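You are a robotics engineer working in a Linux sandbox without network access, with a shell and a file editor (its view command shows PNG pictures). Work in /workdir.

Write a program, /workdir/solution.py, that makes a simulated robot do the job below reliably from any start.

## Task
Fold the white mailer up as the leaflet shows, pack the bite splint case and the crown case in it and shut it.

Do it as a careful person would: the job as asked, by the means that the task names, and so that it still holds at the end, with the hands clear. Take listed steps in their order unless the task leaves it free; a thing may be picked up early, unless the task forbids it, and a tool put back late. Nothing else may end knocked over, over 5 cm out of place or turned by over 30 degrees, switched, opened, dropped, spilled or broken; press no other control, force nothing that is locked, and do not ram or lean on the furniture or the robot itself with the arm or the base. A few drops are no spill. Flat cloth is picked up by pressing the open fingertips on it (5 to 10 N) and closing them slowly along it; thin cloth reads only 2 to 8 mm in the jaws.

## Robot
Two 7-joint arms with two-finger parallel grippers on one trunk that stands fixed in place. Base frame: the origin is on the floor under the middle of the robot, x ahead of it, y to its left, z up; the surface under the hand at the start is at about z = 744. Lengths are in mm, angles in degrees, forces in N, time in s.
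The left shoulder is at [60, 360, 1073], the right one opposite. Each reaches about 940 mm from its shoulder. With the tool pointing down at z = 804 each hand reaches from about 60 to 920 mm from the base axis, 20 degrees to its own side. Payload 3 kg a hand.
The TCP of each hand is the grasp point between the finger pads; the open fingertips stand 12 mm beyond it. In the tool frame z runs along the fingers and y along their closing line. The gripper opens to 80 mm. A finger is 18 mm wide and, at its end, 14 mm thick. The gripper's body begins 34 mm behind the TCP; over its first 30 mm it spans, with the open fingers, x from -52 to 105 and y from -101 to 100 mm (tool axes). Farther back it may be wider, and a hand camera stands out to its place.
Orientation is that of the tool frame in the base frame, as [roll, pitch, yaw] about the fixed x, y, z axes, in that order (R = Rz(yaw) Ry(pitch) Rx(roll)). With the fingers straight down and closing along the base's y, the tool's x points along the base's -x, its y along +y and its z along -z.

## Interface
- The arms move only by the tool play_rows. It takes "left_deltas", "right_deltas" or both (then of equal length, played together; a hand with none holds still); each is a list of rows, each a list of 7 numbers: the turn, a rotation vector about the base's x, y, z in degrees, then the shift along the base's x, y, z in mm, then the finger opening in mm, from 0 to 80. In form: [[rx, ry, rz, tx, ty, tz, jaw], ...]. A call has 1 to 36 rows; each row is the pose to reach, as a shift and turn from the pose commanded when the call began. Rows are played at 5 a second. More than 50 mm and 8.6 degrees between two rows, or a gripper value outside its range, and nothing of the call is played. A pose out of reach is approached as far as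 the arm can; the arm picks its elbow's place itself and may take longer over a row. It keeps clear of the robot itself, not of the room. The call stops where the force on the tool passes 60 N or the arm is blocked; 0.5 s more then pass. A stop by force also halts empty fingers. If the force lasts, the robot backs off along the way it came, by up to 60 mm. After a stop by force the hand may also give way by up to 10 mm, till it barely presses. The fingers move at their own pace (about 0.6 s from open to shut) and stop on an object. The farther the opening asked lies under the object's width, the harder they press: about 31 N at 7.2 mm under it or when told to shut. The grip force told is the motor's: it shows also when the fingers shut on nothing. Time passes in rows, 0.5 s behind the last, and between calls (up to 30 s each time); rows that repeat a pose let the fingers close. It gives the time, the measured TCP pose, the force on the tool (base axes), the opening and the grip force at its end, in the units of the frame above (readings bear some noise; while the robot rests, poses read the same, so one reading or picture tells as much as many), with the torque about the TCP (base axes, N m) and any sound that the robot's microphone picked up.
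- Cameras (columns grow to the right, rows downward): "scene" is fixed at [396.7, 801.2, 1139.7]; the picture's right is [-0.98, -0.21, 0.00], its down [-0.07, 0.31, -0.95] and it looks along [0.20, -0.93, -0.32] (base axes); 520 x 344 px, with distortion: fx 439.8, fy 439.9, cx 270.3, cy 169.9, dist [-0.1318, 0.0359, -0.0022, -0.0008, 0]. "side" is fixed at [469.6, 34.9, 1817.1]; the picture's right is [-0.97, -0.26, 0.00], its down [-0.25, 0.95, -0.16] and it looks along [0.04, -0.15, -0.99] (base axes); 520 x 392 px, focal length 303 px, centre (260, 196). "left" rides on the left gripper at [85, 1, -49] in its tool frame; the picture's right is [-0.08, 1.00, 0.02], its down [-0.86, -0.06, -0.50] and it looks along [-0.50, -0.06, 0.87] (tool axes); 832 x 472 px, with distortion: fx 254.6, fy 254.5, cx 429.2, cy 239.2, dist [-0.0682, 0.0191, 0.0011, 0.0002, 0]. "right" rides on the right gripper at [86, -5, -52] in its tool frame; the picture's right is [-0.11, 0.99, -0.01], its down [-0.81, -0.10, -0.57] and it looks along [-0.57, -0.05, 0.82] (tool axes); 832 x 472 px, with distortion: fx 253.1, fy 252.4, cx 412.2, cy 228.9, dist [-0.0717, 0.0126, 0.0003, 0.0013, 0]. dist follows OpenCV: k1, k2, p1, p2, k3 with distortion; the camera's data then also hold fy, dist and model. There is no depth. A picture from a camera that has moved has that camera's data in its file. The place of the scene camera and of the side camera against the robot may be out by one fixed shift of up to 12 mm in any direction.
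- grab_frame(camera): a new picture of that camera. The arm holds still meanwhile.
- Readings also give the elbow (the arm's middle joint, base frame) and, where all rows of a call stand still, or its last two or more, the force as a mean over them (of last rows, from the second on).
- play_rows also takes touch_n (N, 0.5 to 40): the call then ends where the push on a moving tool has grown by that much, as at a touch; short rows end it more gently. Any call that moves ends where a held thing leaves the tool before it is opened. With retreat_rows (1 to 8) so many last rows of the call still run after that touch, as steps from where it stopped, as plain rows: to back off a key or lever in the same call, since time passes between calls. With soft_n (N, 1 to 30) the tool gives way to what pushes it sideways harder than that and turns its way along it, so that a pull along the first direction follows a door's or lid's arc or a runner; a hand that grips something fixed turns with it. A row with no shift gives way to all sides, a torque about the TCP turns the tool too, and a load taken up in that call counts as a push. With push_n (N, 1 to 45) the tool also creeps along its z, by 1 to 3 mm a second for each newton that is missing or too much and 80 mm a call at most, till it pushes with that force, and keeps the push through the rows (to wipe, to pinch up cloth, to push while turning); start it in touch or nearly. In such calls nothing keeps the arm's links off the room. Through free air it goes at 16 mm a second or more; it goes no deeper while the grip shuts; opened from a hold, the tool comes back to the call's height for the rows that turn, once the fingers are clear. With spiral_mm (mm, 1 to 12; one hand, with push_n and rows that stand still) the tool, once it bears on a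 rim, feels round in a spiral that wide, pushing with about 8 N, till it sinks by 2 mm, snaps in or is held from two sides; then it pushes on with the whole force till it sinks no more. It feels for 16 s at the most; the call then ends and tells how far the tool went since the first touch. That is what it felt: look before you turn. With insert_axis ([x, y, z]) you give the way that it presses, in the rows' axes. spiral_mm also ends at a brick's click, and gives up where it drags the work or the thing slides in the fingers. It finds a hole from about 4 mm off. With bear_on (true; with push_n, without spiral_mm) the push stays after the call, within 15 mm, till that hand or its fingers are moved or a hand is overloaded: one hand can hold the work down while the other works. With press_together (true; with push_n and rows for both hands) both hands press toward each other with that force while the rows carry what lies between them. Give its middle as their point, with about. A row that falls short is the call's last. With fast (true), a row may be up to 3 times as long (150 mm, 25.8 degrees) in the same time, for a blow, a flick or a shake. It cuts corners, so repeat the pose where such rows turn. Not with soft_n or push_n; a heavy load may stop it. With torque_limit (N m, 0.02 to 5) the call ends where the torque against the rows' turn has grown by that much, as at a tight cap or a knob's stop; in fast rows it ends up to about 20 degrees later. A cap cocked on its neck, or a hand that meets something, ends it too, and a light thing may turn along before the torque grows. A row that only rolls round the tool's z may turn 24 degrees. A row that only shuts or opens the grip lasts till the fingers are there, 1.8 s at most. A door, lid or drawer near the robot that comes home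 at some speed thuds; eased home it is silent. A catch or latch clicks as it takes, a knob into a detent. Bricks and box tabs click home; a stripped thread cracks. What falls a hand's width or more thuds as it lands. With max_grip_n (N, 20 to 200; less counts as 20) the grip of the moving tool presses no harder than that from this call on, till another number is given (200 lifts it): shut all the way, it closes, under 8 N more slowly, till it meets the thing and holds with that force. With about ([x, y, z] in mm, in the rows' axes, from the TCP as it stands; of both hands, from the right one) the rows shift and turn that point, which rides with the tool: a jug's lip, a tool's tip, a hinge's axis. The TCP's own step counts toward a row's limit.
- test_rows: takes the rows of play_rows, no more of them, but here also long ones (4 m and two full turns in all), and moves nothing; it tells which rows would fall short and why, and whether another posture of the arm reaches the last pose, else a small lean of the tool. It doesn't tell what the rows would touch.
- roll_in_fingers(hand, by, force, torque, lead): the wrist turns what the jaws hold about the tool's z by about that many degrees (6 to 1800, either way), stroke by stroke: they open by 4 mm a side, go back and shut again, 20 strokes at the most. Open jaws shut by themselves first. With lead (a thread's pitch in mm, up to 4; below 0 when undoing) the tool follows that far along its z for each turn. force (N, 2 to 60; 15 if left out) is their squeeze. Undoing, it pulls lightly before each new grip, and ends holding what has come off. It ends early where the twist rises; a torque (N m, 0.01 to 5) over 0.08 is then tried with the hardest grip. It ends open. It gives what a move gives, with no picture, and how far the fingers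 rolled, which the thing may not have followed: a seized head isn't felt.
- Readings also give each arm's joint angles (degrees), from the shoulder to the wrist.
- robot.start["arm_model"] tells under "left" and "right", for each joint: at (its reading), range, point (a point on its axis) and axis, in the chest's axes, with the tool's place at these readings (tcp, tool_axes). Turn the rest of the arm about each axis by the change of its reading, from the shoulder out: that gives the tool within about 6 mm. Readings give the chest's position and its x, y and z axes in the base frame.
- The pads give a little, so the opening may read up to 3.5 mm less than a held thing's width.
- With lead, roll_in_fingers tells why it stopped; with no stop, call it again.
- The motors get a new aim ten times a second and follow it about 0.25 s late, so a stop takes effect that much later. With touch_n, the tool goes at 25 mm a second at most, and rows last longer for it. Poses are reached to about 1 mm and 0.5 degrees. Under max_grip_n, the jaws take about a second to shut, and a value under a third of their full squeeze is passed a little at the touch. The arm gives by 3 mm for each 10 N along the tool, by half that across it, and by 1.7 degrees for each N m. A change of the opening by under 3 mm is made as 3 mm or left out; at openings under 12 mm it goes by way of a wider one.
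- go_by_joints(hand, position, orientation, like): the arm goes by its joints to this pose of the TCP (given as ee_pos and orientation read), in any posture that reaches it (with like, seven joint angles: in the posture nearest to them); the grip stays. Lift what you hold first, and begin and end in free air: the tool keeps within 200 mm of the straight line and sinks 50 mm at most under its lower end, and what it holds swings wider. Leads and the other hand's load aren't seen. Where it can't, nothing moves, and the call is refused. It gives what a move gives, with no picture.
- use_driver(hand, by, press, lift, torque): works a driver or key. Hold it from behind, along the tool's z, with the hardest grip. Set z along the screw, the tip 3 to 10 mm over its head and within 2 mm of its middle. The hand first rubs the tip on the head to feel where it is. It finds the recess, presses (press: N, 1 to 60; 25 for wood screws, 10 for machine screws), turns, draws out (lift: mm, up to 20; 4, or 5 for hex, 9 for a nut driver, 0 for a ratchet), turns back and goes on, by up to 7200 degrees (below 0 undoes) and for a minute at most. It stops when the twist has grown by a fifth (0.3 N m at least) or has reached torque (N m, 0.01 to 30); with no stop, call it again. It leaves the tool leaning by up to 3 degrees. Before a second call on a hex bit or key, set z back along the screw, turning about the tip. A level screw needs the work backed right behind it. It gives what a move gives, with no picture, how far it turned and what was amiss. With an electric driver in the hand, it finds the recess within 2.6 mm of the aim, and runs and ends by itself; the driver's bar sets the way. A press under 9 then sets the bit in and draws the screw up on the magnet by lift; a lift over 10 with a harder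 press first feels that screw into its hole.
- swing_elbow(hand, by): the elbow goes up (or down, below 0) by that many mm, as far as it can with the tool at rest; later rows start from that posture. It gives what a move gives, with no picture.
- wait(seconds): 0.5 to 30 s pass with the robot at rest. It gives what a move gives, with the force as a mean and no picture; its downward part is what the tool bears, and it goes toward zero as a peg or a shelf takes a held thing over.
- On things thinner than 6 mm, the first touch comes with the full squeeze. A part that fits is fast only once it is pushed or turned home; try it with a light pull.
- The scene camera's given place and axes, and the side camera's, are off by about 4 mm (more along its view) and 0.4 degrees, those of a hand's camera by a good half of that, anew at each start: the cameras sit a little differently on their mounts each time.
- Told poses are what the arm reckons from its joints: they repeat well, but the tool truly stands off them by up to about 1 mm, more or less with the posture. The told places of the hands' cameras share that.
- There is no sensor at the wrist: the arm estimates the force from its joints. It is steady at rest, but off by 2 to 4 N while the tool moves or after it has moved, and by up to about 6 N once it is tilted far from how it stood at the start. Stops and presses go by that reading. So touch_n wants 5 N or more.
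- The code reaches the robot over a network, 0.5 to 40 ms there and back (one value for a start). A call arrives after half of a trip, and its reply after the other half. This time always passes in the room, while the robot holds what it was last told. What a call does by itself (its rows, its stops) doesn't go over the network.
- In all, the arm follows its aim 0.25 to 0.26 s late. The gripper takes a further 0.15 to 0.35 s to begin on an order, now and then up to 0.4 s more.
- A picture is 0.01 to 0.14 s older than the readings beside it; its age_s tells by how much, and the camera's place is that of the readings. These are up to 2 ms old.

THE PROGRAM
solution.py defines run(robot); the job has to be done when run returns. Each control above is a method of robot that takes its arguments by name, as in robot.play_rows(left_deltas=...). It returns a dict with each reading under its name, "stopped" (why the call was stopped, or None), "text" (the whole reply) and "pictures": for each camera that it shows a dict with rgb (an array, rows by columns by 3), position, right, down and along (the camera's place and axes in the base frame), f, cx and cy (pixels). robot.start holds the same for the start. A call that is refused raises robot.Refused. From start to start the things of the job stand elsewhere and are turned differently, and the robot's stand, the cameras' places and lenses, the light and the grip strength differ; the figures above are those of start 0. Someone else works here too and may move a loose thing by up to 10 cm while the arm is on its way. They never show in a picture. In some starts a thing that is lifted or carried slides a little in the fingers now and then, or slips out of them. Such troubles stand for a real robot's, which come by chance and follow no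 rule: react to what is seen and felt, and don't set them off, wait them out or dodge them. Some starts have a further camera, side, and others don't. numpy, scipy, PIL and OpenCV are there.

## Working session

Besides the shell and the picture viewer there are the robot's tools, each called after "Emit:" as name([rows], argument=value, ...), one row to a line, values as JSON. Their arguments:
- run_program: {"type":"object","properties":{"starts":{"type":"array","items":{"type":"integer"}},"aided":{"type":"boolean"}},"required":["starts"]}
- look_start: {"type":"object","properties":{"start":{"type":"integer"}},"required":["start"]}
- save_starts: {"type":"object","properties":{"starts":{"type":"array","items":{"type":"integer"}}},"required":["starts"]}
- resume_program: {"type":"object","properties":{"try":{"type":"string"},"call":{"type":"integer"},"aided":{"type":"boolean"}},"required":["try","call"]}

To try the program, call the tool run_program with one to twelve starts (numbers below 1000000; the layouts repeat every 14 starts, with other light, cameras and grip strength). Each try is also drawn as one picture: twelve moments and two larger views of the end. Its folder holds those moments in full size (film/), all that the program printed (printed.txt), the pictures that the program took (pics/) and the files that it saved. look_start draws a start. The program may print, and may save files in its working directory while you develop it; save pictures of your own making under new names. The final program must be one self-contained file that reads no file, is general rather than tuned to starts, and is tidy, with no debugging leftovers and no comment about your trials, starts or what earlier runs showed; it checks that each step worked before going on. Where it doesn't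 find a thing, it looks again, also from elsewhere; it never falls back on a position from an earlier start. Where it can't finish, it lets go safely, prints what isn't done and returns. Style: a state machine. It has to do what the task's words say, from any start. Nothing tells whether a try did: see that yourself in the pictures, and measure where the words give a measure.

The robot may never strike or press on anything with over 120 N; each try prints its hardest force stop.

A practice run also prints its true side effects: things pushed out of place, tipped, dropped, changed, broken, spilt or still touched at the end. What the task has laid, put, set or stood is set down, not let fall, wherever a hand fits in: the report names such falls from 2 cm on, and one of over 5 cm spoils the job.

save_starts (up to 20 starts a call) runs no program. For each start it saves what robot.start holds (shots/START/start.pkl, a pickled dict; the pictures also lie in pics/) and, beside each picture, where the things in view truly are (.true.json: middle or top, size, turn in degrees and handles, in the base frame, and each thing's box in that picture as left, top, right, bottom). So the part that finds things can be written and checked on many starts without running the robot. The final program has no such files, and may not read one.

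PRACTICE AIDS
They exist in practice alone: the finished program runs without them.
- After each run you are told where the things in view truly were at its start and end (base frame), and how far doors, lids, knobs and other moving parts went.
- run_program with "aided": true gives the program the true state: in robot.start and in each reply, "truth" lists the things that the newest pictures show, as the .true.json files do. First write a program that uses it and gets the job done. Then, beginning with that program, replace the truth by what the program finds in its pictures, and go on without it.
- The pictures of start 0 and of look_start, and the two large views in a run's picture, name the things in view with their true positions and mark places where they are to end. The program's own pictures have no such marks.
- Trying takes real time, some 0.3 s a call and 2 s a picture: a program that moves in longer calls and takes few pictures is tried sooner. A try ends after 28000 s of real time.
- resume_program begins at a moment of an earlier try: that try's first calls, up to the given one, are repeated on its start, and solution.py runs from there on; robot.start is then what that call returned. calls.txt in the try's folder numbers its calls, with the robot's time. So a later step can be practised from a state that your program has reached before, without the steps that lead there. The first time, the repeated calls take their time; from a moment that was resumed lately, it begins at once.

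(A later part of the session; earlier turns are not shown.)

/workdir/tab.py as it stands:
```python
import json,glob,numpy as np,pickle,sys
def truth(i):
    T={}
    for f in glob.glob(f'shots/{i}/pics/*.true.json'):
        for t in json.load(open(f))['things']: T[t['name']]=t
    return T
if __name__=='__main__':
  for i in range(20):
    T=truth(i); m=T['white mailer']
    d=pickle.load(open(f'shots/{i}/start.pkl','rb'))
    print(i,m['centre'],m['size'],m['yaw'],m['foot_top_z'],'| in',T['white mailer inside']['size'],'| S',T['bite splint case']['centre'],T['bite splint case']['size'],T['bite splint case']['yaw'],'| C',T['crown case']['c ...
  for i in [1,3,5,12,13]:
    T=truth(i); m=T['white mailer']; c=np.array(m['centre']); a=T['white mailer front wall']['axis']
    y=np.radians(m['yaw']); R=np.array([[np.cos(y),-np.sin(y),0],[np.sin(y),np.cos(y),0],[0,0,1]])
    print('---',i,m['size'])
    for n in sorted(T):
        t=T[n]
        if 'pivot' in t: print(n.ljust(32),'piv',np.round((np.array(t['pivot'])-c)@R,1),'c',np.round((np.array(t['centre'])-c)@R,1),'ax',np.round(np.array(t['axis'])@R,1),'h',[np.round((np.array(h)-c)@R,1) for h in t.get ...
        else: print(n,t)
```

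```bash
cd /workdir; cat > tab2.py <<'E'
from tab import *
import collections
A=collections.defaultdict(list)
for i in range(20):
    T=truth(i); m=T['white mailer']; c=np.array(m['centre'])
    y=np.radians(m['yaw']); R=np.array([[np.cos(y),-np.sin(y),0],[np.sin(y),np.cos(y),0],[0,0,1]])
    for n in sorted(T):
        t=T[n]
        if 'pivot' in t: A[n].append(np.r_[(np.array(t['pivot'])-c)@R,(np.array(t['centre'])-c)@R,np.array(t['axis'])@R,(np.array(t.get('handles',[c])[0])-c)@R,t['now'],t['shut_open']])
np.set_printoptions(suppress=True,linewidth=200,precision=1)
for n in A:
    a=np.array(A[n]); print(n.ljust(32),len(a),a.mean(0), a[:,:2].std(0), a[:,12].min(),a[:,12].max())
E
python3 tab2.py
python3 -c "
from PIL import Image
ims=[Image.open(f'shots/{i}/pics/000_{h}.png') for i in range(1,5) for h in ['left','right']]
W=Image.new('RGB',(832*2,472*4))
for i,m in enumerate(ims): W.paste(m,((i%2)*832,(i//2)*472))
W.save('v/hand.png')
import pickle
for i in range(20):
    d=pickle.load(open(f'shots/{i}/start.pkl','rb'))
    print(i,d['left_ee_pos'],d['left_orientation'],d['right_ee_pos'],d['right_orientation'],d['chest position'],d['pictures']['scene']['position'],d['pictures']['side']['position'])
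"
```

```text
white mailer back wall           19 [ 0.1 56.4  0.   0.2 88.1  0.   1.  -0.   0.   0.   0.   0.   0.  90.   0. ] [0.4 0.4] -0.0 -0.0
white mailer front wall          14 [  0.1 -56.7   0.    0.2 -87.7   0.   -1.    0.    0.    0.    0.    0.    0.   90.    0. ] [0.5 0.4] 0.0 0.0
white mailer left front ear      13 [ -85.1  -88.8    0.  -110.1  -86.5    0.     0.     1.     0.  -129.5  -82.9    0.     0.    90.     0. ] [0.9 0.5] -0.0 -0.0
white mailer left outer wall     11 [ -88.2   -0.1    0.  -119.8    0.1    0.     0.     1.     0.     0.     0.     0.     0.    90.     0. ] [0.4 0.3] -0.0 -0.0
white mailer lid                 15 [  0.3 119.3   0.    0.3 174.3   0.    1.   -0.    0.    0.    0.    0.    0.   90.    0. ] [0.5 0.4] -0.0 -0.0
white mailer right back ear      18 [ 85.   88.6   0.  110.1  86.3   0.   -0.   -1.    0.  129.5  82.5   0.    0.   90.    0. ] [0.4 0.6] 0.0 0.0
white mailer right front ear     14 [ 85.  -89.    0.  109.9 -86.7   0.   -0.   -1.    0.  129.6 -82.9   0.    0.   90.    0. ] [0.6 0.4] -0.0 -0.0
white mailer right inner wall    14 [158.2  -0.1   0.  189.3  -0.1   0.   -0.   -1.    0.  212.6   0.    0.    0.   90.    0. ] [0.4 0.9] -0.0 -0.0
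white mailer right lid wing      16 [ 77.2 172.7   0.  100.7 174.7   0.   -0.   -1.    0.  123.2 186.1   0.    0.   90.    0. ] [0.9 0.4] 0.0 0.0
white mailer right outer wall    16 [ 88.4  -0.1   0.  120.1  -0.2   0.   -0.   -1.    0.    0.    0.    0.    0.   90.    0. ] [0.4 0.4] -0.0 -0.0
white mailer right wall top      16 [151.4  -0.1   0.  154.9  -0.1   0.   -0.   -1.    0.    0.    0.    0.    0.   90.    0. ] [0.3 0.5] -0.0 -0.0
white mailer tuck flap           14 [  0.4 229.1   0.    0.3 257.1   0.    1.   -0.    0.    0.2 277.3   0.    0.   90.    0. ] [1.2 0.4] -0.0 -0.0
white mailer left back ear       12 [ -84.7   88.9    0.  -109.8   87.     0.     0.     1.     0.  -129.2   83.1    0.     0.    90.     0. ] [0.4 0.6] 0.0 0.0
white mailer left inner wall     7 [-158.1    1.     0.  -189.3    1.     0.     0.     1.     0.  -212.5    1.2    0.     0.    90.     0. ] [0.4 0.5] 0.0 0.0
white mailer left lid wing       8 [ -76.5  172.8    0.   -99.6  174.9    0.     0.     1.     0.  -122.5  186.6    0.     0.    90.     0. ] [0.6 0.4] 0.0 0.0
white mailer left wall top       8 [-151.2    0.5    0.  -154.8    0.6    0.     0.     1.     0.     0.     0.     0.     0.    90.     0. ] [0.3 0.5] 0.0 0.0
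0 [516.5, 106.8, 1050.5] [-180.0, 0.0, 180.0] [554.7, -369.9, 1047.5] [180.0, -0.1, -180.0] [0.0, 0.0, 1072.9] [ 396.7  801.2 1139.7] [ 469.6   34.9 1817.1]
1 [502.9, 425.4, 1074.1] [179.9, -0.1, 179.9] [623.5, -105.5, 1057.1] [-180.0, 0.0, -180.0] [0.0, 0.0, 1072.9] [  91.4  784.9 1050.4] [ 482.9   76.2 1767.5]
2 [522.2, 153.2, 1078.4] [-180.0, 0.0, -180.0] [574.9, -340.4, 1003.0] [-179.9, 0.0, 180.0] [-0.2, 0.1, 1073.0] [ 103.3 -716.7 1077.9] [ 482.2  -45.4 1774.2]
3 [235.4, 741.2, 971.6] [-179.9, 0.0, 180.0] [452.7, -507.6, 1049.3] [180.0, -0.1, -179.9] [-0.1, -0.0, 1072.9] [  20.4 -792.3 1077.5] [ 362.5  -55.3 2009.4]
4 [637.7, 156.0, 986.6] [-180.0, 0.0, -180.0] [325.0, -685.6, 981.8] [180.0, 0.0, 180.0] [0.0, -0.2, 1073.0] [ 135.8 1030.4 1236.9] [ 309.  -306.8 1861. ]
5 [602.9, 264.1, 1055.4] [-180.0, 0.0, 180.0] [482.9, -195.3, 1021.0] [-180.0, -0.2, 180.0] [-0.1, -0.1, 1073.1] [ 266.4 -745.9 1274.8] [ 463.7  -37.4 1794. ]
6 [420.0, 576.9, 988.5] [-180.0, 0.0, 179.9] [494.1, -276.1, 1055.3] [-180.0, 0.0, 179.9] [0.1, -0.1, 1073.0] [  -11.3 -1129.3  1422.2] [ 211.9   60.5 2248. ]
7 [591.8, 338.7, 1058.4] [180.0, 0.0, -180.0] [582.8, -119.3, 1048.4] [-180.0, 0.1, 180.0] [0.1, 0.0, 1072.9] [ 175.  -722.9 1109.9] [ 444.4  108.2 1778.8]
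8 [645.9, 168.3, 1075.7] [-179.9, 0.1, 180.0] [538.2, -391.8, 1040.3] [-180.0, 0.0, 179.9] [-0.2, 0.1, 1073.1] [ 578.5  677.7 1150.3] [ 333.8   75.2 1727.3]
9 [491.9, 254.1, 1050.4] [-180.0, 0.1, 180.0] [658.1, -164.7, 1065.4] [-180.0, 0.0, -180.0] [0.1, 0.1, 1072.9] [ 288.3  746.6 1183.7] [ 336.6   41.3 2092.4]
10 [279.7, 717.5, 986.9] [-180.0, 0.0, -180.0] [646.4, -109.5, 1068.0] [-180.0, 0.0, -180.0] [0.1, 0.0, 1072.9] [ 220.6 1166.7 1144.2] [ 421.9  300.5 1893.2]
11 [523.5, 386.6, 1036.0] [-180.0, 0.0, 180.0] [557.3, -99.7, 988.5] [180.0, -0.1, -179.9] [-0.1, 0.0, 1073.0] [ 618.5 -718.  1108. ] [ 520.5   41.6 1779.8]
12 [434.8, 380.0, 1051.7] [180.0, 0.0, 180.0] [427.5, -563.3, 999.6] [180.0, 0.0, 180.0] [-0.0, 0.2, 1073.0] [ 207.7  912.9 1134. ] [ 329.4 -214.4 1893.8]
13 [618.6, 29.1, 1049.0] [-180.0, 0.0, -180.0] [451.4, -380.5, 1037.8] [180.0, 0.0, 180.0] [-0.0, 0.2, 1073.1] [  88.6 -787.5 1161.7] [ 494.5 -383.7 1715.2]
14 [646.0, 216.9, 1071.9] [-180.0, 0.0, -180.0] [537.2, -261.9, 1008.0] [180.0, 0.0, -180.0] [-0.1, 0.0, 1073.2] [ 525.4  818.2 1149.4] [ 467.6 -221.  1807.2]
15 [488.6, 322.6, 994.9] [-180.0, -0.1, 179.9] [427.0, -563.9, 975.0] [-180.0, 0.1, 179.9] [0.0, 0.0, 1073.0] [ 281.1  880.3 1194.4] [ 400.3 -215.2 1888.6]
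16 [681.6, 122.2, 1053.9] [180.0, 0.0, -180.0] [547.7, -264.1, 1054.7] [-180.0, 0.0, -180.0] [0.1, -0.0, 1073.0] [ 233.9  657.2 1254.4] [ 306.5 -117.5 1720.5]
17 [439.9, 488.6, 981.3] [-180.0, 0.0, -179.9] [551.4, -6.4, 1016.1] [-180.0, 0.0, 180.0] [0.0, -0.1, 1073.2] [ 393.6 -554.  1137.6] [ 489.5  -45.  1705.4]
18 [559.4, 136.3, 1004.7] [180.0, 0.0, -180.0] [450.9, -258.6, 1018.8] [180.0, -0.1, 180.0] [0.1, -0.1, 1073.1] [ 506.1  769.3 1211.2] [ 492.9  102.4 1762.5]
19 [513.6, 225.3, 985.2] [-179.9, 0.1, 179.9] [534.4, -234.4, 991.9] [180.0, 0.1, 179.9] [0.1, -0.0, 1072.9] [   26.9 -1004.7  1364.7] [ 456.5 -319.5 1737.5]
```

View /workdir/v/hand.png

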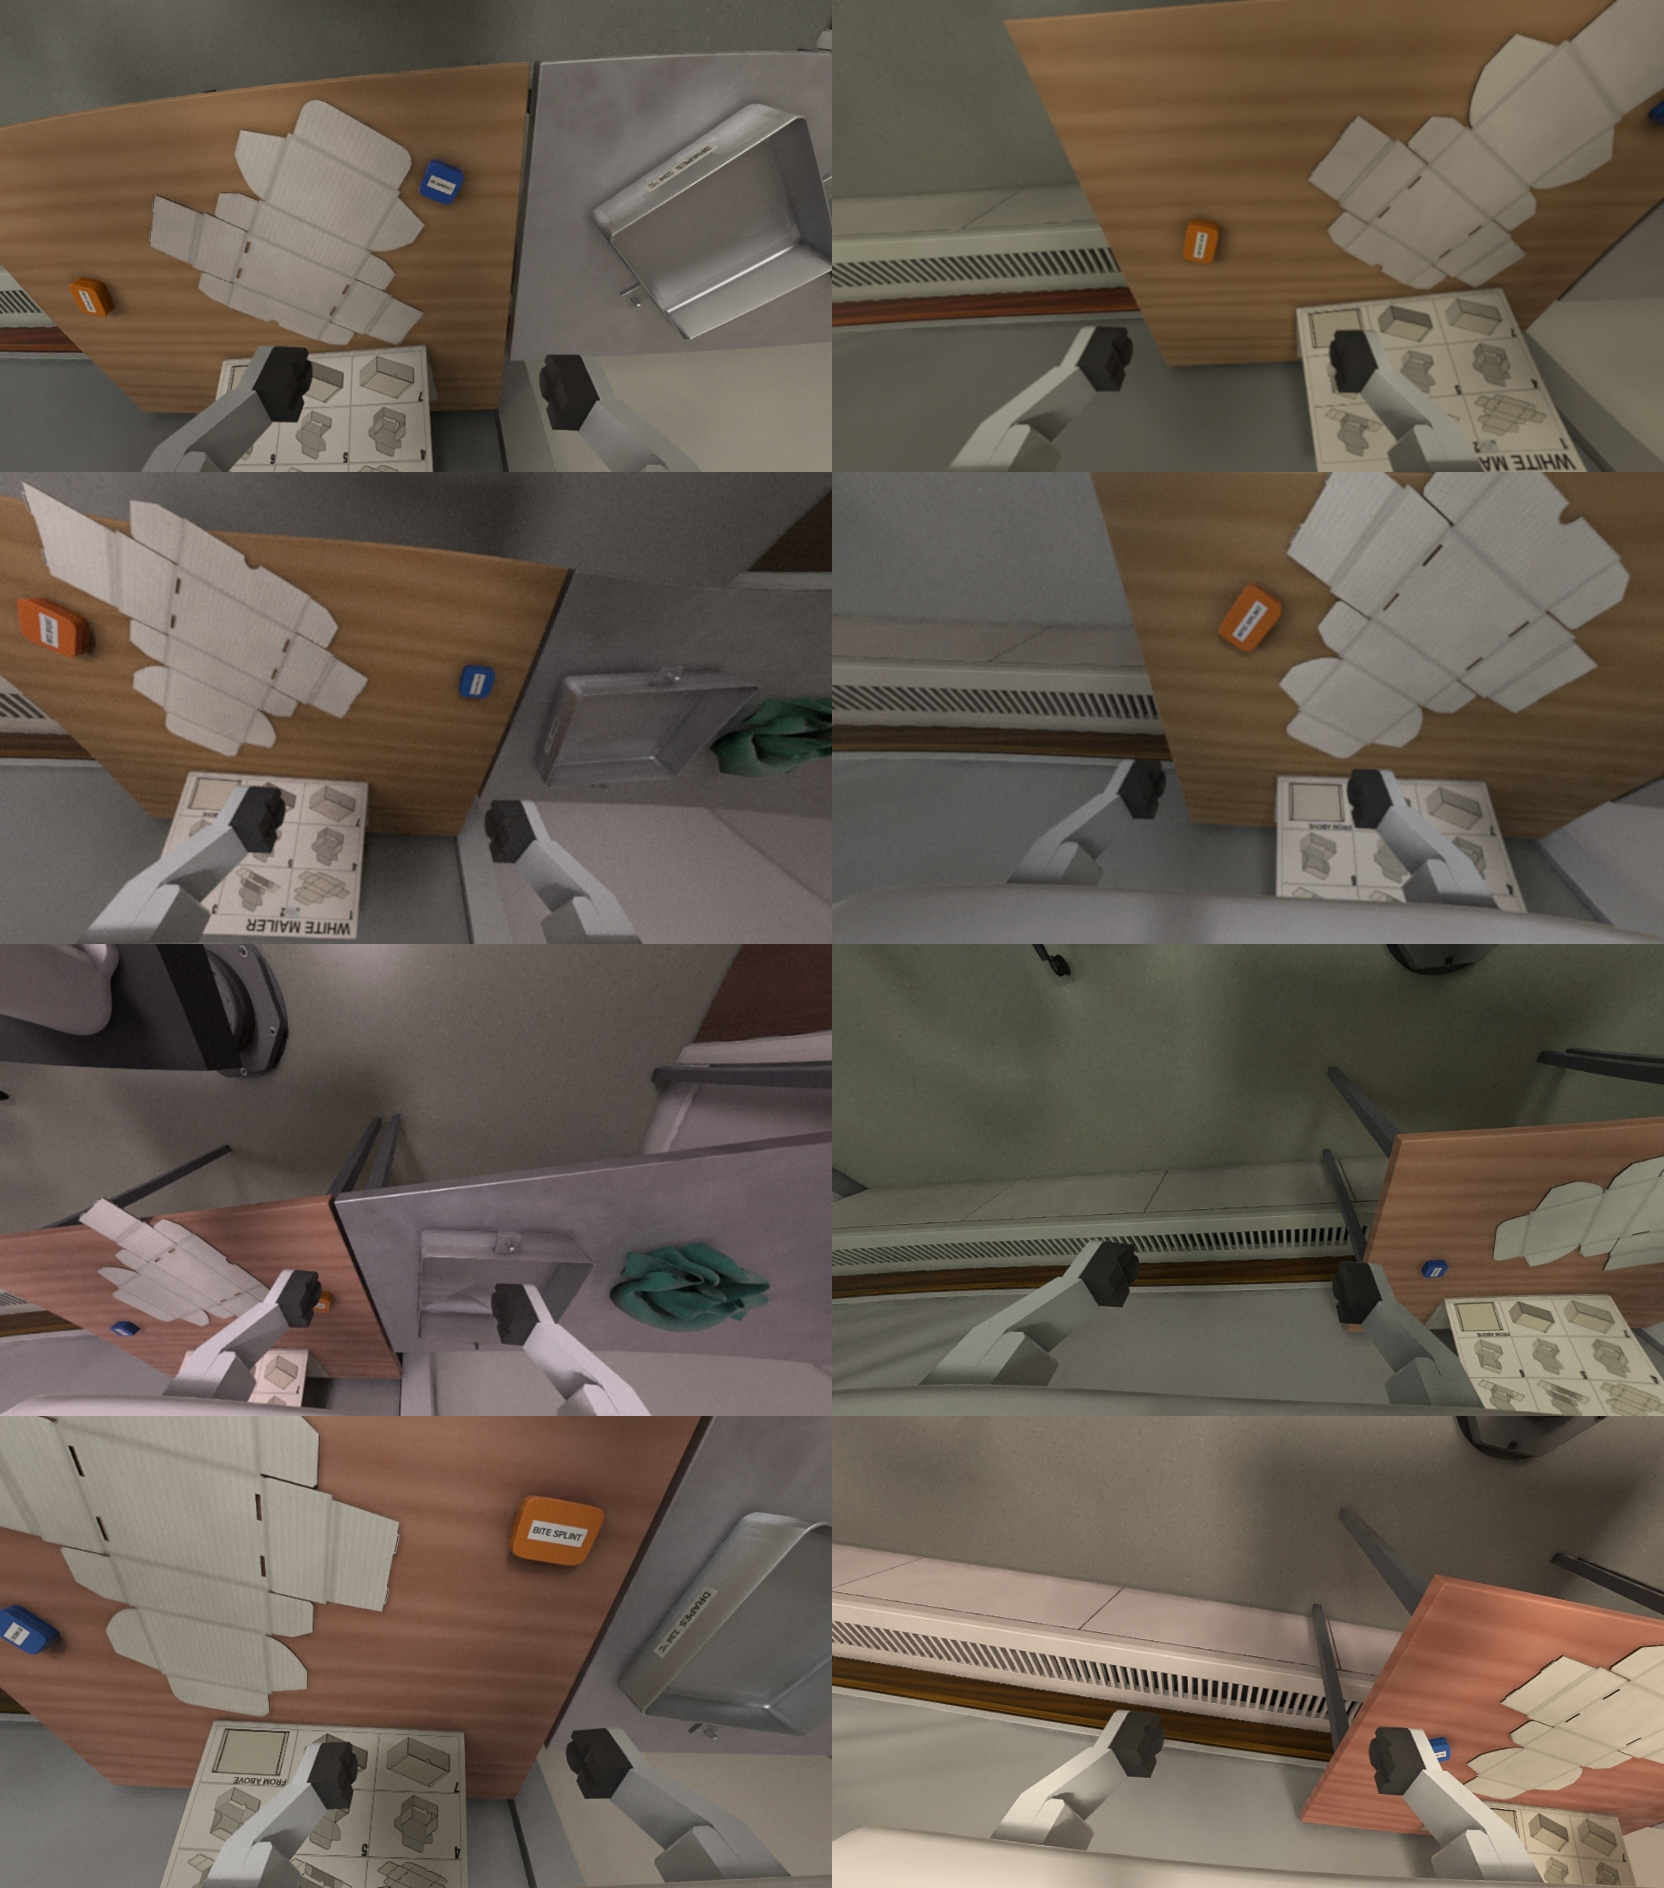

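```bash
cd /workdir; mkdir -p src; cat > src/base.py <<'E'
import numpy as np, cv2, pickle
from scipy.spatial.transform import Rotation as Rot, Slerp

def unit(v):
    v=np.asarray(v,float); return v/np.linalg.norm(v)
def frame(z,y):
    z=unit(z); y=np.asarray(y,float); y=unit(y-z*(y@z)); return np.column_stack([np.cross(y,z),y,z])
def framex(z,x):
    z=unit(z); x=np.asarray(x,float); x=unit(x-z*(x@z)); return np.column_stack([x,np.cross(z,x),z])
def rot(axis,deg):
    return Rot.from_rotvec(unit(axis)*np.radians(deg)).as_matrix()
HANDS=('left','right')
class Bot:
    def __init__(s,robot):
        s.r=robot; s.last=robot.start; s.p={}; s.R={}; s.j={}; s.n=0
        for h in HANDS: s.sync(h); s.j[h]=float(np.clip(s.last[h+'_width'],0,80))
        s.truth=robot.start.get('truth')
    def meas(s,h):
        return np.array(s.last[h+'_ee_pos'],float),Rot.from_euler('xyz',s.last[h+'_orientation'],degrees=True).as_matrix()
    def sync(s,h): s.p[h],s.R[h]=s.meas(h)
    def F(s,h): return np.array(s.last[h+'_contact_force'])
    def rows(s,h,way,step=40,astep=8):
        p,R,j=s.p[h],s.R[h],s.j[h]; out=[]
        for w in way:
            p1=p if w[0] is None else np.array(w[0],float); R1=R if len(w)<2 or w[1] is None else w[1]; j1=j if len(w)<3 or w[2] is None else w[2]
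            rv=Rot.from_matrix(R1@R.T).as_rotvec()
            n=max(1,int(np.ceil(max(np.linalg.norm(p1-p)/step,np.degrees(np.linalg.norm(rv))/astep))))
            for k in range(1,n+1): out.append((p+(p1-p)*k/n,Rot.from_rotvec(rv*k/n).as_matrix()@R,j1))
            p,R,j=p1,R1,j1
        return out
    def deltas(s,h,rows):
        return [[*map(float,Rot.from_matrix(R@s.R[h].T).as_rotvec(degrees=True)),*map(float,p-s.p[h]),float(j)] for p,R,j in rows]
    def play(s,rows,**kw):
        n=max(len(v) for v in rows.values())
        rows={h:v+[v[-1]]*(n-len(v)) for h,v in rows.items()}
        for a in range(0,n,36):
            r=s.r.play_rows(**{h+'_deltas':s.deltas(h,v[a:a+36]) for h,v in rows.items()},**kw); s.take(r)
            for h,v in rows.items(): s.p[h],s.R[h],s.j[h]=v[a:a+36][-1]
            if r['stopped']:
                print('STOP',r['stopped'])
                for h in rows: s.sync(h)
                return r
        return r
    def take(s,r):
        if 'left_ee_pos' in r: s.last=r
        if r.get('truth'): s.truth=r['truth']
    def go(s,h,*way,step=40,astep=8,**kw): return s.play({h:s.rows(h,way,step,astep)},**kw)
    def pic(s,c,name=None):
        r=s.r.grab_frame(camera=c); s.take(r); p=r['pictures'][c]
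        if name: pickle.dump((p,r.get('truth'),{k:v for k,v in s.last.items() if k not in('pictures','truth')}),open(name+'.pkl','wb'))
        return p
    def show(s,tag=''):
        L=s.last
        print(tag,'t',L['time_s'],*[f"| {h[0]} p{L[h+'_ee_pos']} e{np.round(np.array(L[h+'_ee_pos'])-s.p[h],1)} F{L[h+'_contact_force']} w{L[h+'_width']} g{L[h+'_finger_force']}" for h in HANDS])
E
cat > src/e1.py <<'E'
def run(robot):
    b=Bot(robot)
    print(robot.start.get('truth'))
    print([k for k in dir(robot) if not k.startswith('_')])
    D=frame([0,0,-1],[0,1,0])
    r=b.go('right',([450,-450,1050],D))
    print(r['text']); print(list(r), list(r['pictures']))
    R=rot([0,1,0],-25)@D
    for i,p in enumerate([[760,-170,1020],[800,-80,1000],[800,-170,1000],[800,-260,1000],[800,-80,900],[800,-170,900],[800,-260,900]]):
        b.go('left',(p,R)); b.show(); b.pic('left',f'leaf{i}')
    R=rot([0,1,0],25)@D
    for i,p in enumerate([[720,-150,1020],[650,-100,900],[760,-260,900],[560,-180,880]]):
        b.go('left',(p,R)); b.show(); b.pic('left',f'blank{i}')
    r=robot.grab_frame(camera='scene'); print(r['text'])
E
cat src/base.py src/e1.py > solution.py
cat > cam.py <<'E'
import numpy as np, cv2
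def project(p,X):
    X=np.asarray(X,float); d=X-np.asarray(p['position'])
    z=d@np.asarray(p['along']); x=d@np.asarray(p['right'])/z; y=d@np.asarray(p['down'])/z
    k1,k2,p1,p2,k3=p.get('dist',[0]*5); r2=x*x+y*y; g=1+k1*r2+k2*r2**2+k3*r2**3
    return np.stack([p['f']*(x*g+2*p1*x*y+p2*(r2+2*x*x))+p['cx'],p.get('fy',p['f'])*(y*g+p1*(r2+2*y*y)+2*p2*x*y)+p['cy']],-1)
def ray(p,uv):
    K=np.array([[p['f'],0,p['cx']],[0,p.get('fy',p['f']),p['cy']],[0,0,1]])
    n=cv2.undistortPointsIter(np.asarray(uv,float).reshape(-1,1,2),K,np.asarray(p.get('dist',[0.]*5),float),None,None,(3,50,1e-9)).reshape(-1,2) if hasattr(cv2,'undistortPointsIter') else cv2.undistortPoints(np.asarray(uv,float).reshape(-1,1,2),K,np.asarray(p.get('dist',[0.]*5),float)).reshape(-1,2)
    return n[:,:1]*np.asarray(p['right'])+n[:,1:]*np.asarray(p['down'])+np.asarray(p['along'])
def onz(p,uv,z):
    d=ray(p,uv); o=np.asarray(p['position']); return o+d*((z-o[2])/d[:,2:])
E
python3 -c "
from cam import *; import pickle,cv2,scipy
print(cv2.__version__,scipy.__version__,np.__version__)
d=pickle.load(open('shots/0/start.pkl','rb'))['pictures']
print(onz(d['right'],[[460,290],[640,291],[320,0],[340,335]],744))
print(onz(d['left'],[[0,62],[655,178],[508,418],[187,380],[445,361]],744))
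"
```

```text
4.12.0 1.16.1 2.3.5
[[ 880.15399399 -315.93410811  744.        ]
 [ 943.1256167    90.97376721  744.        ]
 [ 399.51004323 -464.31561675  744.        ]
 [1011.49820657 -610.08382784  744.        ]]
[[ 354.81855797 -408.2102797   744.        ]
 [ 555.73470121  419.12382866  744.        ]
 [1235.40922941  259.8787188   744.        ]
 [1025.3692606  -601.11224877  744.        ]
 [ 956.5472748    94.09942856  744.        ]]
```

Emit:
run_program(starts=[0], aided=true)

```text
start 0: the program ran to its end; ended at 18 s after 24 calls; force stops 0; side effects: none; picture: runs/002_start0/film.png
truly, at the start (base frame, mm): white mailer middle [651.0, -110.0, 746.0], turned -149.0 degrees; bite splint case middle [441.0, -341.0, 754.0], turned 135.0 degrees; white mailer inside top [653.0, -113.0, 747.0], turned -149.0 degrees; crown case middle [644.0, 259.0, 753.0], turned 161.0 degrees; white mailer right lid wing middle [655.0, -312.0, 746.0], turned to 0.0 degrees (shut 90.0, open 0.0); white mailer right back ear middle [601.0, -241.0, 746.0], turned to 0.0 degrees (shut 90.0, open 0.0); white mailer front wall middle [605.0, -35.0, 746.0], turned to 0.0 degrees (shut 90.0, open 0.0); white mailer right inner wall middle [489.0, -208.0, 746.0], turned to 0.0 degrees (shut 90.0, open 0.0); white mailer right wall top middle [518.0, -190.0, 746.0], turned to 0.0 degrees (shut 90.0, open 0.0); white mailer right outer wall middle [548.0, -172.0, 746.0], turned to -0.0 degrees (shut 90.0, open 0.0); white mailer right front ear middle [512.0, -93.0, 746.0], turned to -0.0 degrees (shut 90.0, open 0.0); white mailer left front ear middle [700.0, 21.0, 746.0], turned to -0.0 degrees (shut 90.0, open 0.0); white mailer lid middle [741.0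, -259.0, 746.0], turned to -0.0 degrees (shut 90.0, open 0.0); white mailer tuck flap middle [784.0, -330.0, 746.0], turned to -0.0 degrees (shut 90.0, open 0.0); white mailer back wall middle [696.0, -186.0, 746.0], turned to -0.0 degrees (shut 90.0, open 0.0); white mailer left outer wall middle [753.0, -48.0, 746.0], turned to -0.0 degrees (shut 90.0, open 0.0)
truly, at the end (base frame, mm): white mailer middle [651.0, -110.0, 746.0], turned -149.0 degrees; bite splint case middle [441.0, -341.0, 754.0], turned 135.0 degrees; white mailer inside top [653.0, -113.0, 747.0], turned -149.0 degrees; crown case middle [644.0, 259.0, 753.0], turned 161.0 degrees; white mailer front wall middle [605.0, -35.0, 746.0], turned to 0.0 degrees (shut 90.0, open 0.0); white mailer right front ear middle [512.0, -93.0, 746.0], turned to -0.0 degrees (shut 90.0, open 0.0); white mailer right outer wall middle [548.0, -172.0, 746.0], turned to -0.0 degrees (shut 90.0, open 0.0); white mailer left front ear middle [700.0, 21.0, 746.0], turned to -0.0 degrees (shut 90.0, open 0.0); white mailer right wall top middle [518.0, -190.0, 746.0], turned to 0.0 degrees (shut 90.0, open 0.0); white mailer right inner wall middle [489.0, -208.0, 746.0], turned to 0.0 degrees (shut 90.0, open 0.0); white mailer left outer wall middle [753.0, -48.0, 746.0], turned to -0.0 degrees (shut 90.0, open 0.0); white mailer back wall middle [696.0, -186.0, 746.0], turned to -0.0 degrees (shut 90.0, open 0.0); white mailer right back ear middle [601.0, -241.0, 746.0], turned to 0.0 degrees (shut 90.0, open 0.0); white mailer left wall top middle [783.0, -30.0, 746.0], turned to 0.0 degrees (shut 90.0, open 0.0); white mailer left inner wall middle [812.0, -12.0, 746.0], turned to 0.0 degrees (shut 90.0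, open 0.0); white mailer left back ear middle [790.0, -127.0, 746.0], turned to 0.0 degrees (shut 90.0, open 0.0)
truly, parts that move: white mailer right lid wing turns from 90 (shut) to 0 (open) degrees: 0 at the start, 0 to 0 on the way, 0 at the end; white mailer right back ear turns from 90 (shut) to 0 (open) degrees: 0 at the start, 0 to 0 on the way, 0 at the end; white mailer front wall turns from 90 (shut) to 0 (open) degrees: 0 at the start, 0 to 0 on the way, 0 at the end; white mailer right inner wall turns from 90 (shut) to 0 (open) degrees: 0 at the start, 0 to 0 on the way, 0 at the end; white mailer right wall top turns from 90 (shut) to 0 (open) degrees: 0 at the start, 0 to 0 on the way, 0 at the end; white mailer right outer wall turns from 90 (shut) to 0 (open) degrees: -0 at the start, -0 to -0 on the way, -0 at the end; white mailer right front ear turns from 90 (shut) to 0 (open) degrees: -0 at the start, -0 to -0 on the way, -0 at the end; white mailer left front ear turns from 90 (shut) to 0 (open) degrees: -0 at the start, -0 to -0 on the way, -0 at the end
0
right_joint angles: [-7.0, -24.7, -5.7, 147.2, -2.7, 57.3, -10.9]
right_elbow: [2.2, -360.9, 1394.0]
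right joints allow a turn about the tool's z of: [180.0, -240.0]
chest position: [0.2, 0.1, 1072.9]
chest axes: [[1.0, 0.0, -0.0002], [0.0, 1.0, -0.0001], [0.0002, 0.0001, 1.0]]
['stopped', 'text', 'time_s', 'left_ee_pos', 'left_orientation', 'left_contact_force', 'left_torque', 'left_width', 'left_finger_force', 'left_joint angles', 'left_elbow', 'right_ee_pos', 'right_orientation', 'right_contact_force', 'right_torque', 'right_width', 'right_finger_force', 'right_joint angles', 'right_elbow', "right joints allow a turn about the tool's z of", 'chest position', 'chest axes', 'truth', 'pictures'] []
 t 4.2 | l p[747.0, -156.6, 1021.1] e[-13.   13.4   1.1] F[0.1, 1.7, 0.2] w80.0 g0.0 | r p[449.8, -449.8, 1050.2] e[-0.2  0.2  0.2] F[-0.5, -1.4, 0.3] w80.0 g0.0
 t 5.6 | l p[786.9, -66.6, 1002.4] e[-13.1  13.4   2.4] F[-0.5, -0.7, 1.2] w80.0 g0.2 | r p[449.8, -449.8, 1050.1] e[-0.2  0.2  0.1] F[0.5, -1.6, -0.5] w80.0 g0.0
 t 6.6 | l p[786.6, -110.7, 1001.4] e[-13.4  59.3   1.4] F[1.1, 1.1, 1.3] w80.0 g0.1 | r p[449.7, -449.6, 1050.2] e[-0.3  0.4  0.2] F[-1.0, -1.2, -0.7] w80.0 g0.0
 t 7.3 | l p[785.5, -112.0, 1000.8] e[-14.5 148.    0.8] F[1.3, 0.6, 2.2] w80.0 g0.1 | r p[449.9, -449.5, 1050.1] e[-0.1  0.5  0.1] F[-1.0, -1.2, -0.4] w80.0 g0.0
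 t 9.2 | l p[785.2, 67.4, 902.5] e[-14.8 147.4   2.5] F[0.2, -1.5, 1.9] w80.0 g0.0 | r p[449.8, -449.7, 1050.0] e[-0.2  0.3  0. ] F[-1.4, -0.8, 0.4] w80.0 g0.2
 t 10.4 | l p[785.2, -21.6, 901.2] e[-14.8 148.4   1.2] F[0.5, 2.8, 1.1] w80.0 g0.1 | r p[449.6, -449.7, 1050.0] e[-0.4  0.3  0. ] F[0.0, -0.7, 0.3] w80.0 g0.1
 t 11.6 | l p[785.7, -112.9, 901.0] e[-14.3 147.1   1. ] F[1.2, 0.7, 1.6] w80.0 g0.2 | r p[449.7, -449.9, 1049.9] e[-0.3  0.1 -0.1] F[-0.3, -1.8, -0.7] w80.0 g0.0
 t 12.9 | l p[749.9, -64.8, 952.4] e[ 29.9  85.2 -67.6] F[0.1, -0.6, 0.8] w80.0 g0.2 | r p[449.9, -449.4, 1050.0] e[-0.1  0.6  0. ] F[-0.3, -1.3, -0.1] w80.0 g0.0
 t 14.6 | l p[680.1, -14.7, 833.2] e[ 30.1  85.3 -66.8] F[-1.1, 2.0, 1.3] w80.0 g0.1 | r p[449.7, -449.6, 1050.0] e[-0.3  0.4  0. ] F[-0.9, -1.4, 0.0] w80.0 g0.1
 t 16.1 | l p[734.9, -94.8, 832.2] e[-25.1 165.2 -67.8] F[-1.1, 0.6, 0.7] w80.0 g0.0 | r p[449.7, -449.9, 1050.1] e[-0.3  0.1  0.1] F[-0.9, 0.0, -0.1] w80.0 g0.0
 t 18.2 | l p[534.4, -14.7, 812.7] e[-25.6 165.3 -67.3] F[-1.3, 1.1, 0.8] w80.0 g0.1 | r p[449.9, -449.9, 1049.9] e[-0.1  0.1 -0.1] F[-1.0, -0.7, -0.8] w80.0 g0.1
taken
```

```bash
cd /workdir; ls -R runs/002_start0 | head -80; cat runs/002_start0/calls.txt | cut -c1-400; head -c 9000 runs/002_start0/printed.txt | tail -c 5500
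```

```text
runs/002_start0:
blank0.pkl
blank1.pkl
blank2.pkl
blank3.pkl
calls.txt
film
film.png
leaf0.pkl
leaf1.pkl
leaf2.pkl
leaf3.pkl
leaf4.pkl
leaf5.pkl
leaf6.pkl
pics
printed.txt
solution.py

runs/002_start0/film:
00_0s.png
01_0s.png
02_6s.png
03_6s.png
04_12s.png
05_12s.png
06_18s.png
07_18s.png
08_18s.png
09_18s.png
10_18s.png
11_18s.png

runs/002_start0/pics:
000_left.json
000_left.png
000_right.json
000_right.png
000_scene.json
000_scene.png
000_side.json
000_side.png
003_left.json
003_left.png
006_left.json
006_left.png
008_left.json
008_left.png
010_left.json
010_left.png
012_left.json
012_left.png
014_left.json
014_left.png
017_left.json
017_left.png
019_left.json
019_left.png
021_left.json
021_left.png
023_left.json
023_left.png
026_left.json
026_left.png
027_scene.json
027_scene.png
1 1.4 s play_rows
2 4.2 s play_rows
3 4.2 s grab_frame
4 5.6 s play_rows
5 5.6 s grab_frame
6 6.6 s play_rows
7 6.6 s grab_frame
8 7.3 s play_rows
9 7.3 s grab_frame
10 9.2 s play_rows
11 9.2 s grab_frame
12 10.4 s play_rows
13 10.4 s grab_frame
14 11.6 s play_rows
15 11.6 s grab_frame
16 12.9 s play_rows
17 12.9 s grab_frame
18 14.6 s play_rows
19 14.6 s grab_frame
20 16.1 s play_rows
21 16.1 s grab_frame
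22 18.2 s play_rows
23 18.2 s grab_frame
24 18.2 s grab_frame
me': 'white mailer right lid wing', 'centre': [655.0, -312.0, 746.0], 'handles': [[642.0, -333.0, 746.0]], 'moves': 'turns', 'axis': [-0.52, 0.86, 0.0], 'pivot': [674.0, -298.0, 746.0], 'now': 0.0, 'shut_open': [90.0, 0.0]}, {'name': 'white mailer right back ear', 'centre': [601.0, -241.0, 746.0], 'handles': [[583.0, -248.0, 746.0]], 'moves': 'turns', 'axis': [-0.52, 0.86, 0.0], 'pivot': [624.0, -230.0, 746.0], 'now': 0.0, 'shut_open': [90.0, 0.0]}, {'name': 'white mailer front wall', 'centre': [605.0, -35.0, 746.0], 'moves': 'turns', 'axis': [0.86, 0.52, 0.0], 'pivot': [621.0, -62.0, 746.0], 'now': 0.0, 'shut_open': [90.0, 0.0]}, {'name': 'white mailer right inner wall', 'centre': [489.0, -208.0, 746.0], 'handles': [[469.0, -220.0, 746.0]], 'moves': 'turns', 'axis': [-0.52, 0.86, 0.0], 'pivot': [515.0, -192.0, 746.0], 'now': 0.0, 'shut_open': [90.0, 0.0]}, {'name': 'white mailer right wall top', 'centre': [518.0, -190.0, 746.0], 'moves': 'turns', 'axis': [-0.52, 0.86, 0.0], 'pivot': [521.0, -188.0, 746.0], 'now': 0.0, 'shut_open': [90.0, 0.0]}, {'name': 'white mailer right outer wall', 'centre': [548.0, -172.0, 746.0], 'moves': 'turns', 'axis': [-0.52, 0.86, 0.0], 'pivot': [575.0, -156.0, 746.0], 'now': -0.0, 'shut_open': [90.0, 0.0]}, {'name': 'white mailer right front ear', 'centre': [512.0, -93.0, 746.0], 'handles': [[497.0, -106.0, 746.0]], 'moves': 'turns', 'axis': [-0.52, 0.86, 0.0], 'pivot': [532.0, -78.0, 746.0], 'now': -0.0, 'shut_open': [90.0, 0.0]}, {'name': 'white mailer left front ear', 'centre': [700.0, 21.0, 746.0], 'handles': [[718.0, 28.0, 746.0]], 'moves': 'turns', 'axis': [0.52, -0.86, 0.0], 'pivot': [677.0, 10.0, 746.0], 'now': -0.0, 'shut_open': [90.0, 0.0]}, {'name': 'white mailer lid',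 'centre': [741.0, -259.0, 746.0], 'moves': 'turns', 'axis': [-0.86, -0.52, 0.0], 'pivot': [712.0, -212.0, 746.0], 'now': -0.0, 'shut_open': [90.0, 0.0]}, {'name': 'white mailer tuck flap', 'centre': [784.0, -330.0, 746.0], 'handles': [[794.0, -347.0, 746.0]], 'moves': 'turns', 'axis': [-0.86, -0.52, 0.0], 'pivot': [769.0, -306.0, 746.0], 'now': -0.0, 'shut_open': [90.0, 0.0]}, {'name': 'white mailer back wall', 'centre': [696.0, -186.0, 746.0], 'moves': 'turns', 'axis': [-0.86, -0.52, 0.0], 'pivot': [680.0, -158.0, 746.0], 'now': -0.0, 'shut_open': [90.0, 0.0]}, {'name': 'white mailer left outer wall', 'centre': [753.0, -48.0, 746.0], 'moves': 'turns', 'axis': [0.52, -0.86, 0.0], 'pivot': [726.0, -64.0, 746.0], 'now': -0.0, 'shut_open': [90.0, 0.0]}]
['Refused', 'start']
time_s: 1.4
left_ee_pos: [516.8, 106.9, 1050.4]
left_orientation: [-180.0, 0.0, 180.0]
left_contact_force: [0.1, 0.8, 0.4]
left_torque: [-0.18, 0.0, 0.03]
left_width: 80.0
left_finger_force: 0.1
left_joint angles: [24.4, -3.1, 4.6, 125.4, 0.3, 57.7, 28.8]
left_elbow: [115.9, 327.0, 1393.0]
right_ee_pos: [449.6, -449.3, 1049.8]
right_orientation: [179.9, 0.1, -179.9]
right_contact_force: [0.7, -1.4, 1.1]
right_torque: [0.3, 0.15, -0.1]
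right_width: 80.0
right_finger_force: 0.0
right_joint angles: [-7.0, -24.7, -5.7, 147.2, -2.7, 57.3, -10.9]
right_elbow: [2.2, -360.9, 1394.0]
right joints allow a turn about the tool's z of: [180.0, -240.0]
chest position: [0.2, 0.1, 1072.9]
chest axes: [[1.0, 0.0, -0.0002], [0.0, 1.0, -0.0001], [0.0002, 0.0001, 1.0]]
['stopped', 'text', 'time_s', 'left_ee_pos', 'left_orientation', 'left_contact_force', 'left_torque', 'left_width', 'left_finger_force', 'left_joint angles', 'left_elbow', 'right_ee_pos', 'right_orientation', 'right_contact_force', 'right_torque', 'right_width', 'right_finger_force', 'right_joint angles', 'right_elbow', "right joints allow a turn about the tool's z of", 'chest position', 'chest axes', 'truth', 'pictures'] []
 t 4.2 | l p[747.0, -156.6, 1021.1] e[-13.   13.4   1.1] F[0.1, 1.7, 0.2] w80.0 g0.0 | r p[449.8, -449.8, 1050.2] e[-0.2  0.2  0.2] F[-0.5, -1.4, 0.3] w80.0 g0.0
 t 5.6 | l p[786.9, -66.6, 1002.4] e[-13.1  13.4   2.4] F[-0.5, -0.7, 1.2] w80.0 g0.2 | r p[449.8, -449.8, 1050.1] e[-0.2  0.2  0.1] F[0.5, -1.6, -0.5] w80.0 g0.0
 t 6.6 | l p[786.6, -110.7, 1001.4] e[-13.4  59.3   1.4] F[1.1, 1.1, 1.3] w80.0 g0.1 | r p[449.7, -449.6, 1050.2] e[-0.3  0.4  0.2] F[-1.0, -1.2, -0.7] w80.0 g0.0
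 t 7.3 | l p[785.5, -112.0, 1000.8] e[-14.5 148.    0.8] F[1.3, 0.6, 2.2] w80.0 g0.1 | r p[449.9, -449.5, 1050.1] e[-0.1  0.5  0.1] F[-1.0, -1.2, -0.4] w80.0 g0.0
 t 9.2 | l p[785.2, 67.4, 902.5] e[-14.8 147.4   2.5] F[0.2, -1.5, 1.9] w80.0 g0.0 | r p[449.8, -449.7, 1050.0] e[-0.2  0.3  0. ] F[-1.4, -0.8, 0.4] w80.0 g0.2
 t 10.4 | l p[785.2, -21.6, 901.2] e[-14.8 148.4   1.2] F[0.5, 2.8, 1.1] w80.0 g0.1 | r p[449.6, -449.7, 1050.0] e[-0.4  0.3  0. ] F[0.0, -0.7, 0.3] w80.0 g0.1
 t 11.6 | l p[785.7, -112.9, 901.0] e[-14.3 147.1   1. ] F[1.2, 0.7, 1.6] w80.0 g0.2 | r p[449.7, -449.9, 1049.9] e[-0.3  0.1 -0.1] F[-0.3, -1.8, -0.7] w80.0 g0.0
 t 12.9 | l p[749.9, -64.8, 952.4] e[ 29.9  85.2 -67.6] F[0.1, -0.6, 0.8] w80.0 g0.2 | r p[449.9, -449.4, 1050.0] e[-0.1  0.6  0. ] F[-0.3, -1.3, -0.1] w80.0 g0.0
 t 14.6 | l p[680.1, -14.7, 833.2] e[ 30.1  85.3 -66.8] F[-1.1, 2.0, 1.3] w80.0 g0.1 | r p[449.7, -449.6, 1050.0] e[-0.3  0.4  0. ] F[-0.9, -1.4, 0.0] w80.0 g0.1
 t 16.1 | l p[734.9, -94.8, 832.2] e[-25.1 165.2 -67.8] F[-1.1, 0.6, 0.7] w80.0 g0.0 | r p[449.7, -449.9, 1050.1] e[-0.3  0.1  0.1] F[-0.9, 0.0, -0.1] w80.0 g0.0
 t 18.2 | l p[534.4, -14.7, 812.7] e[-25.6 165.3 -67.3] F[-1.3, 1.1, 0.8] w80.0 g0.1 | r p[449.9, -449.9, 1049.9] e[-0.1  0.1 -0.1] F[-1.0, -0.7, -0.8] w80.0 g0.1
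taken
```

View /workdir/runs/002_start0/film.png

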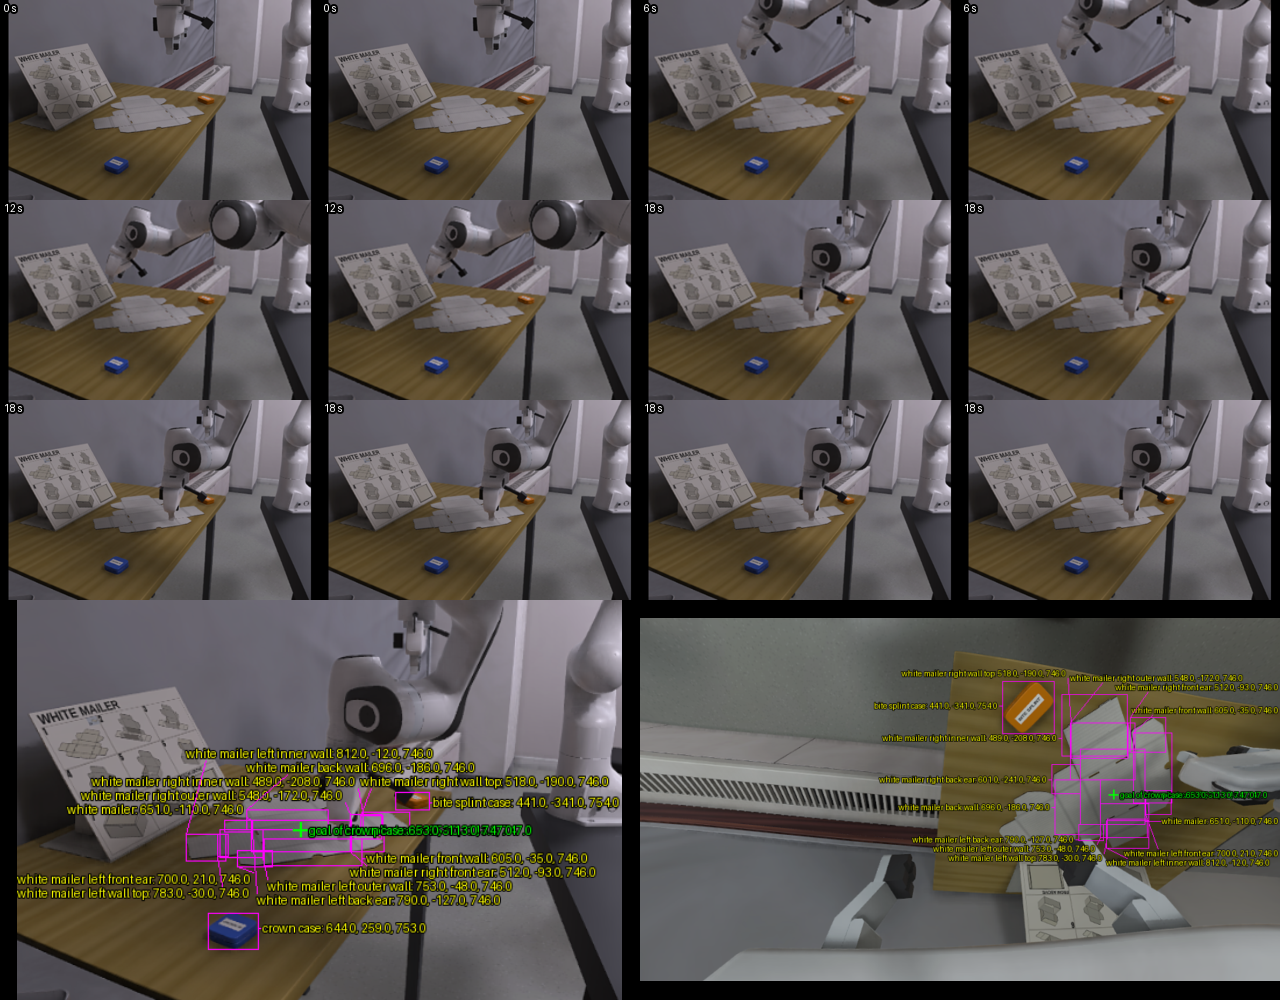

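```bash
cd /workdir; python3 -c "
from PIL import Image
ims=[Image.open(f'runs/002_start0/pics/{i:03d}_left.png').rotate(180) for i in [3,6,8,12,14,17,19,21]]
W=Image.new('RGB',(832*2,472*4))
for i,m in enumerate(ims): W.paste(m,((i%2)*832,(i//2)*472))
W.save('v/a.png')"
```

```text
(no output)
```

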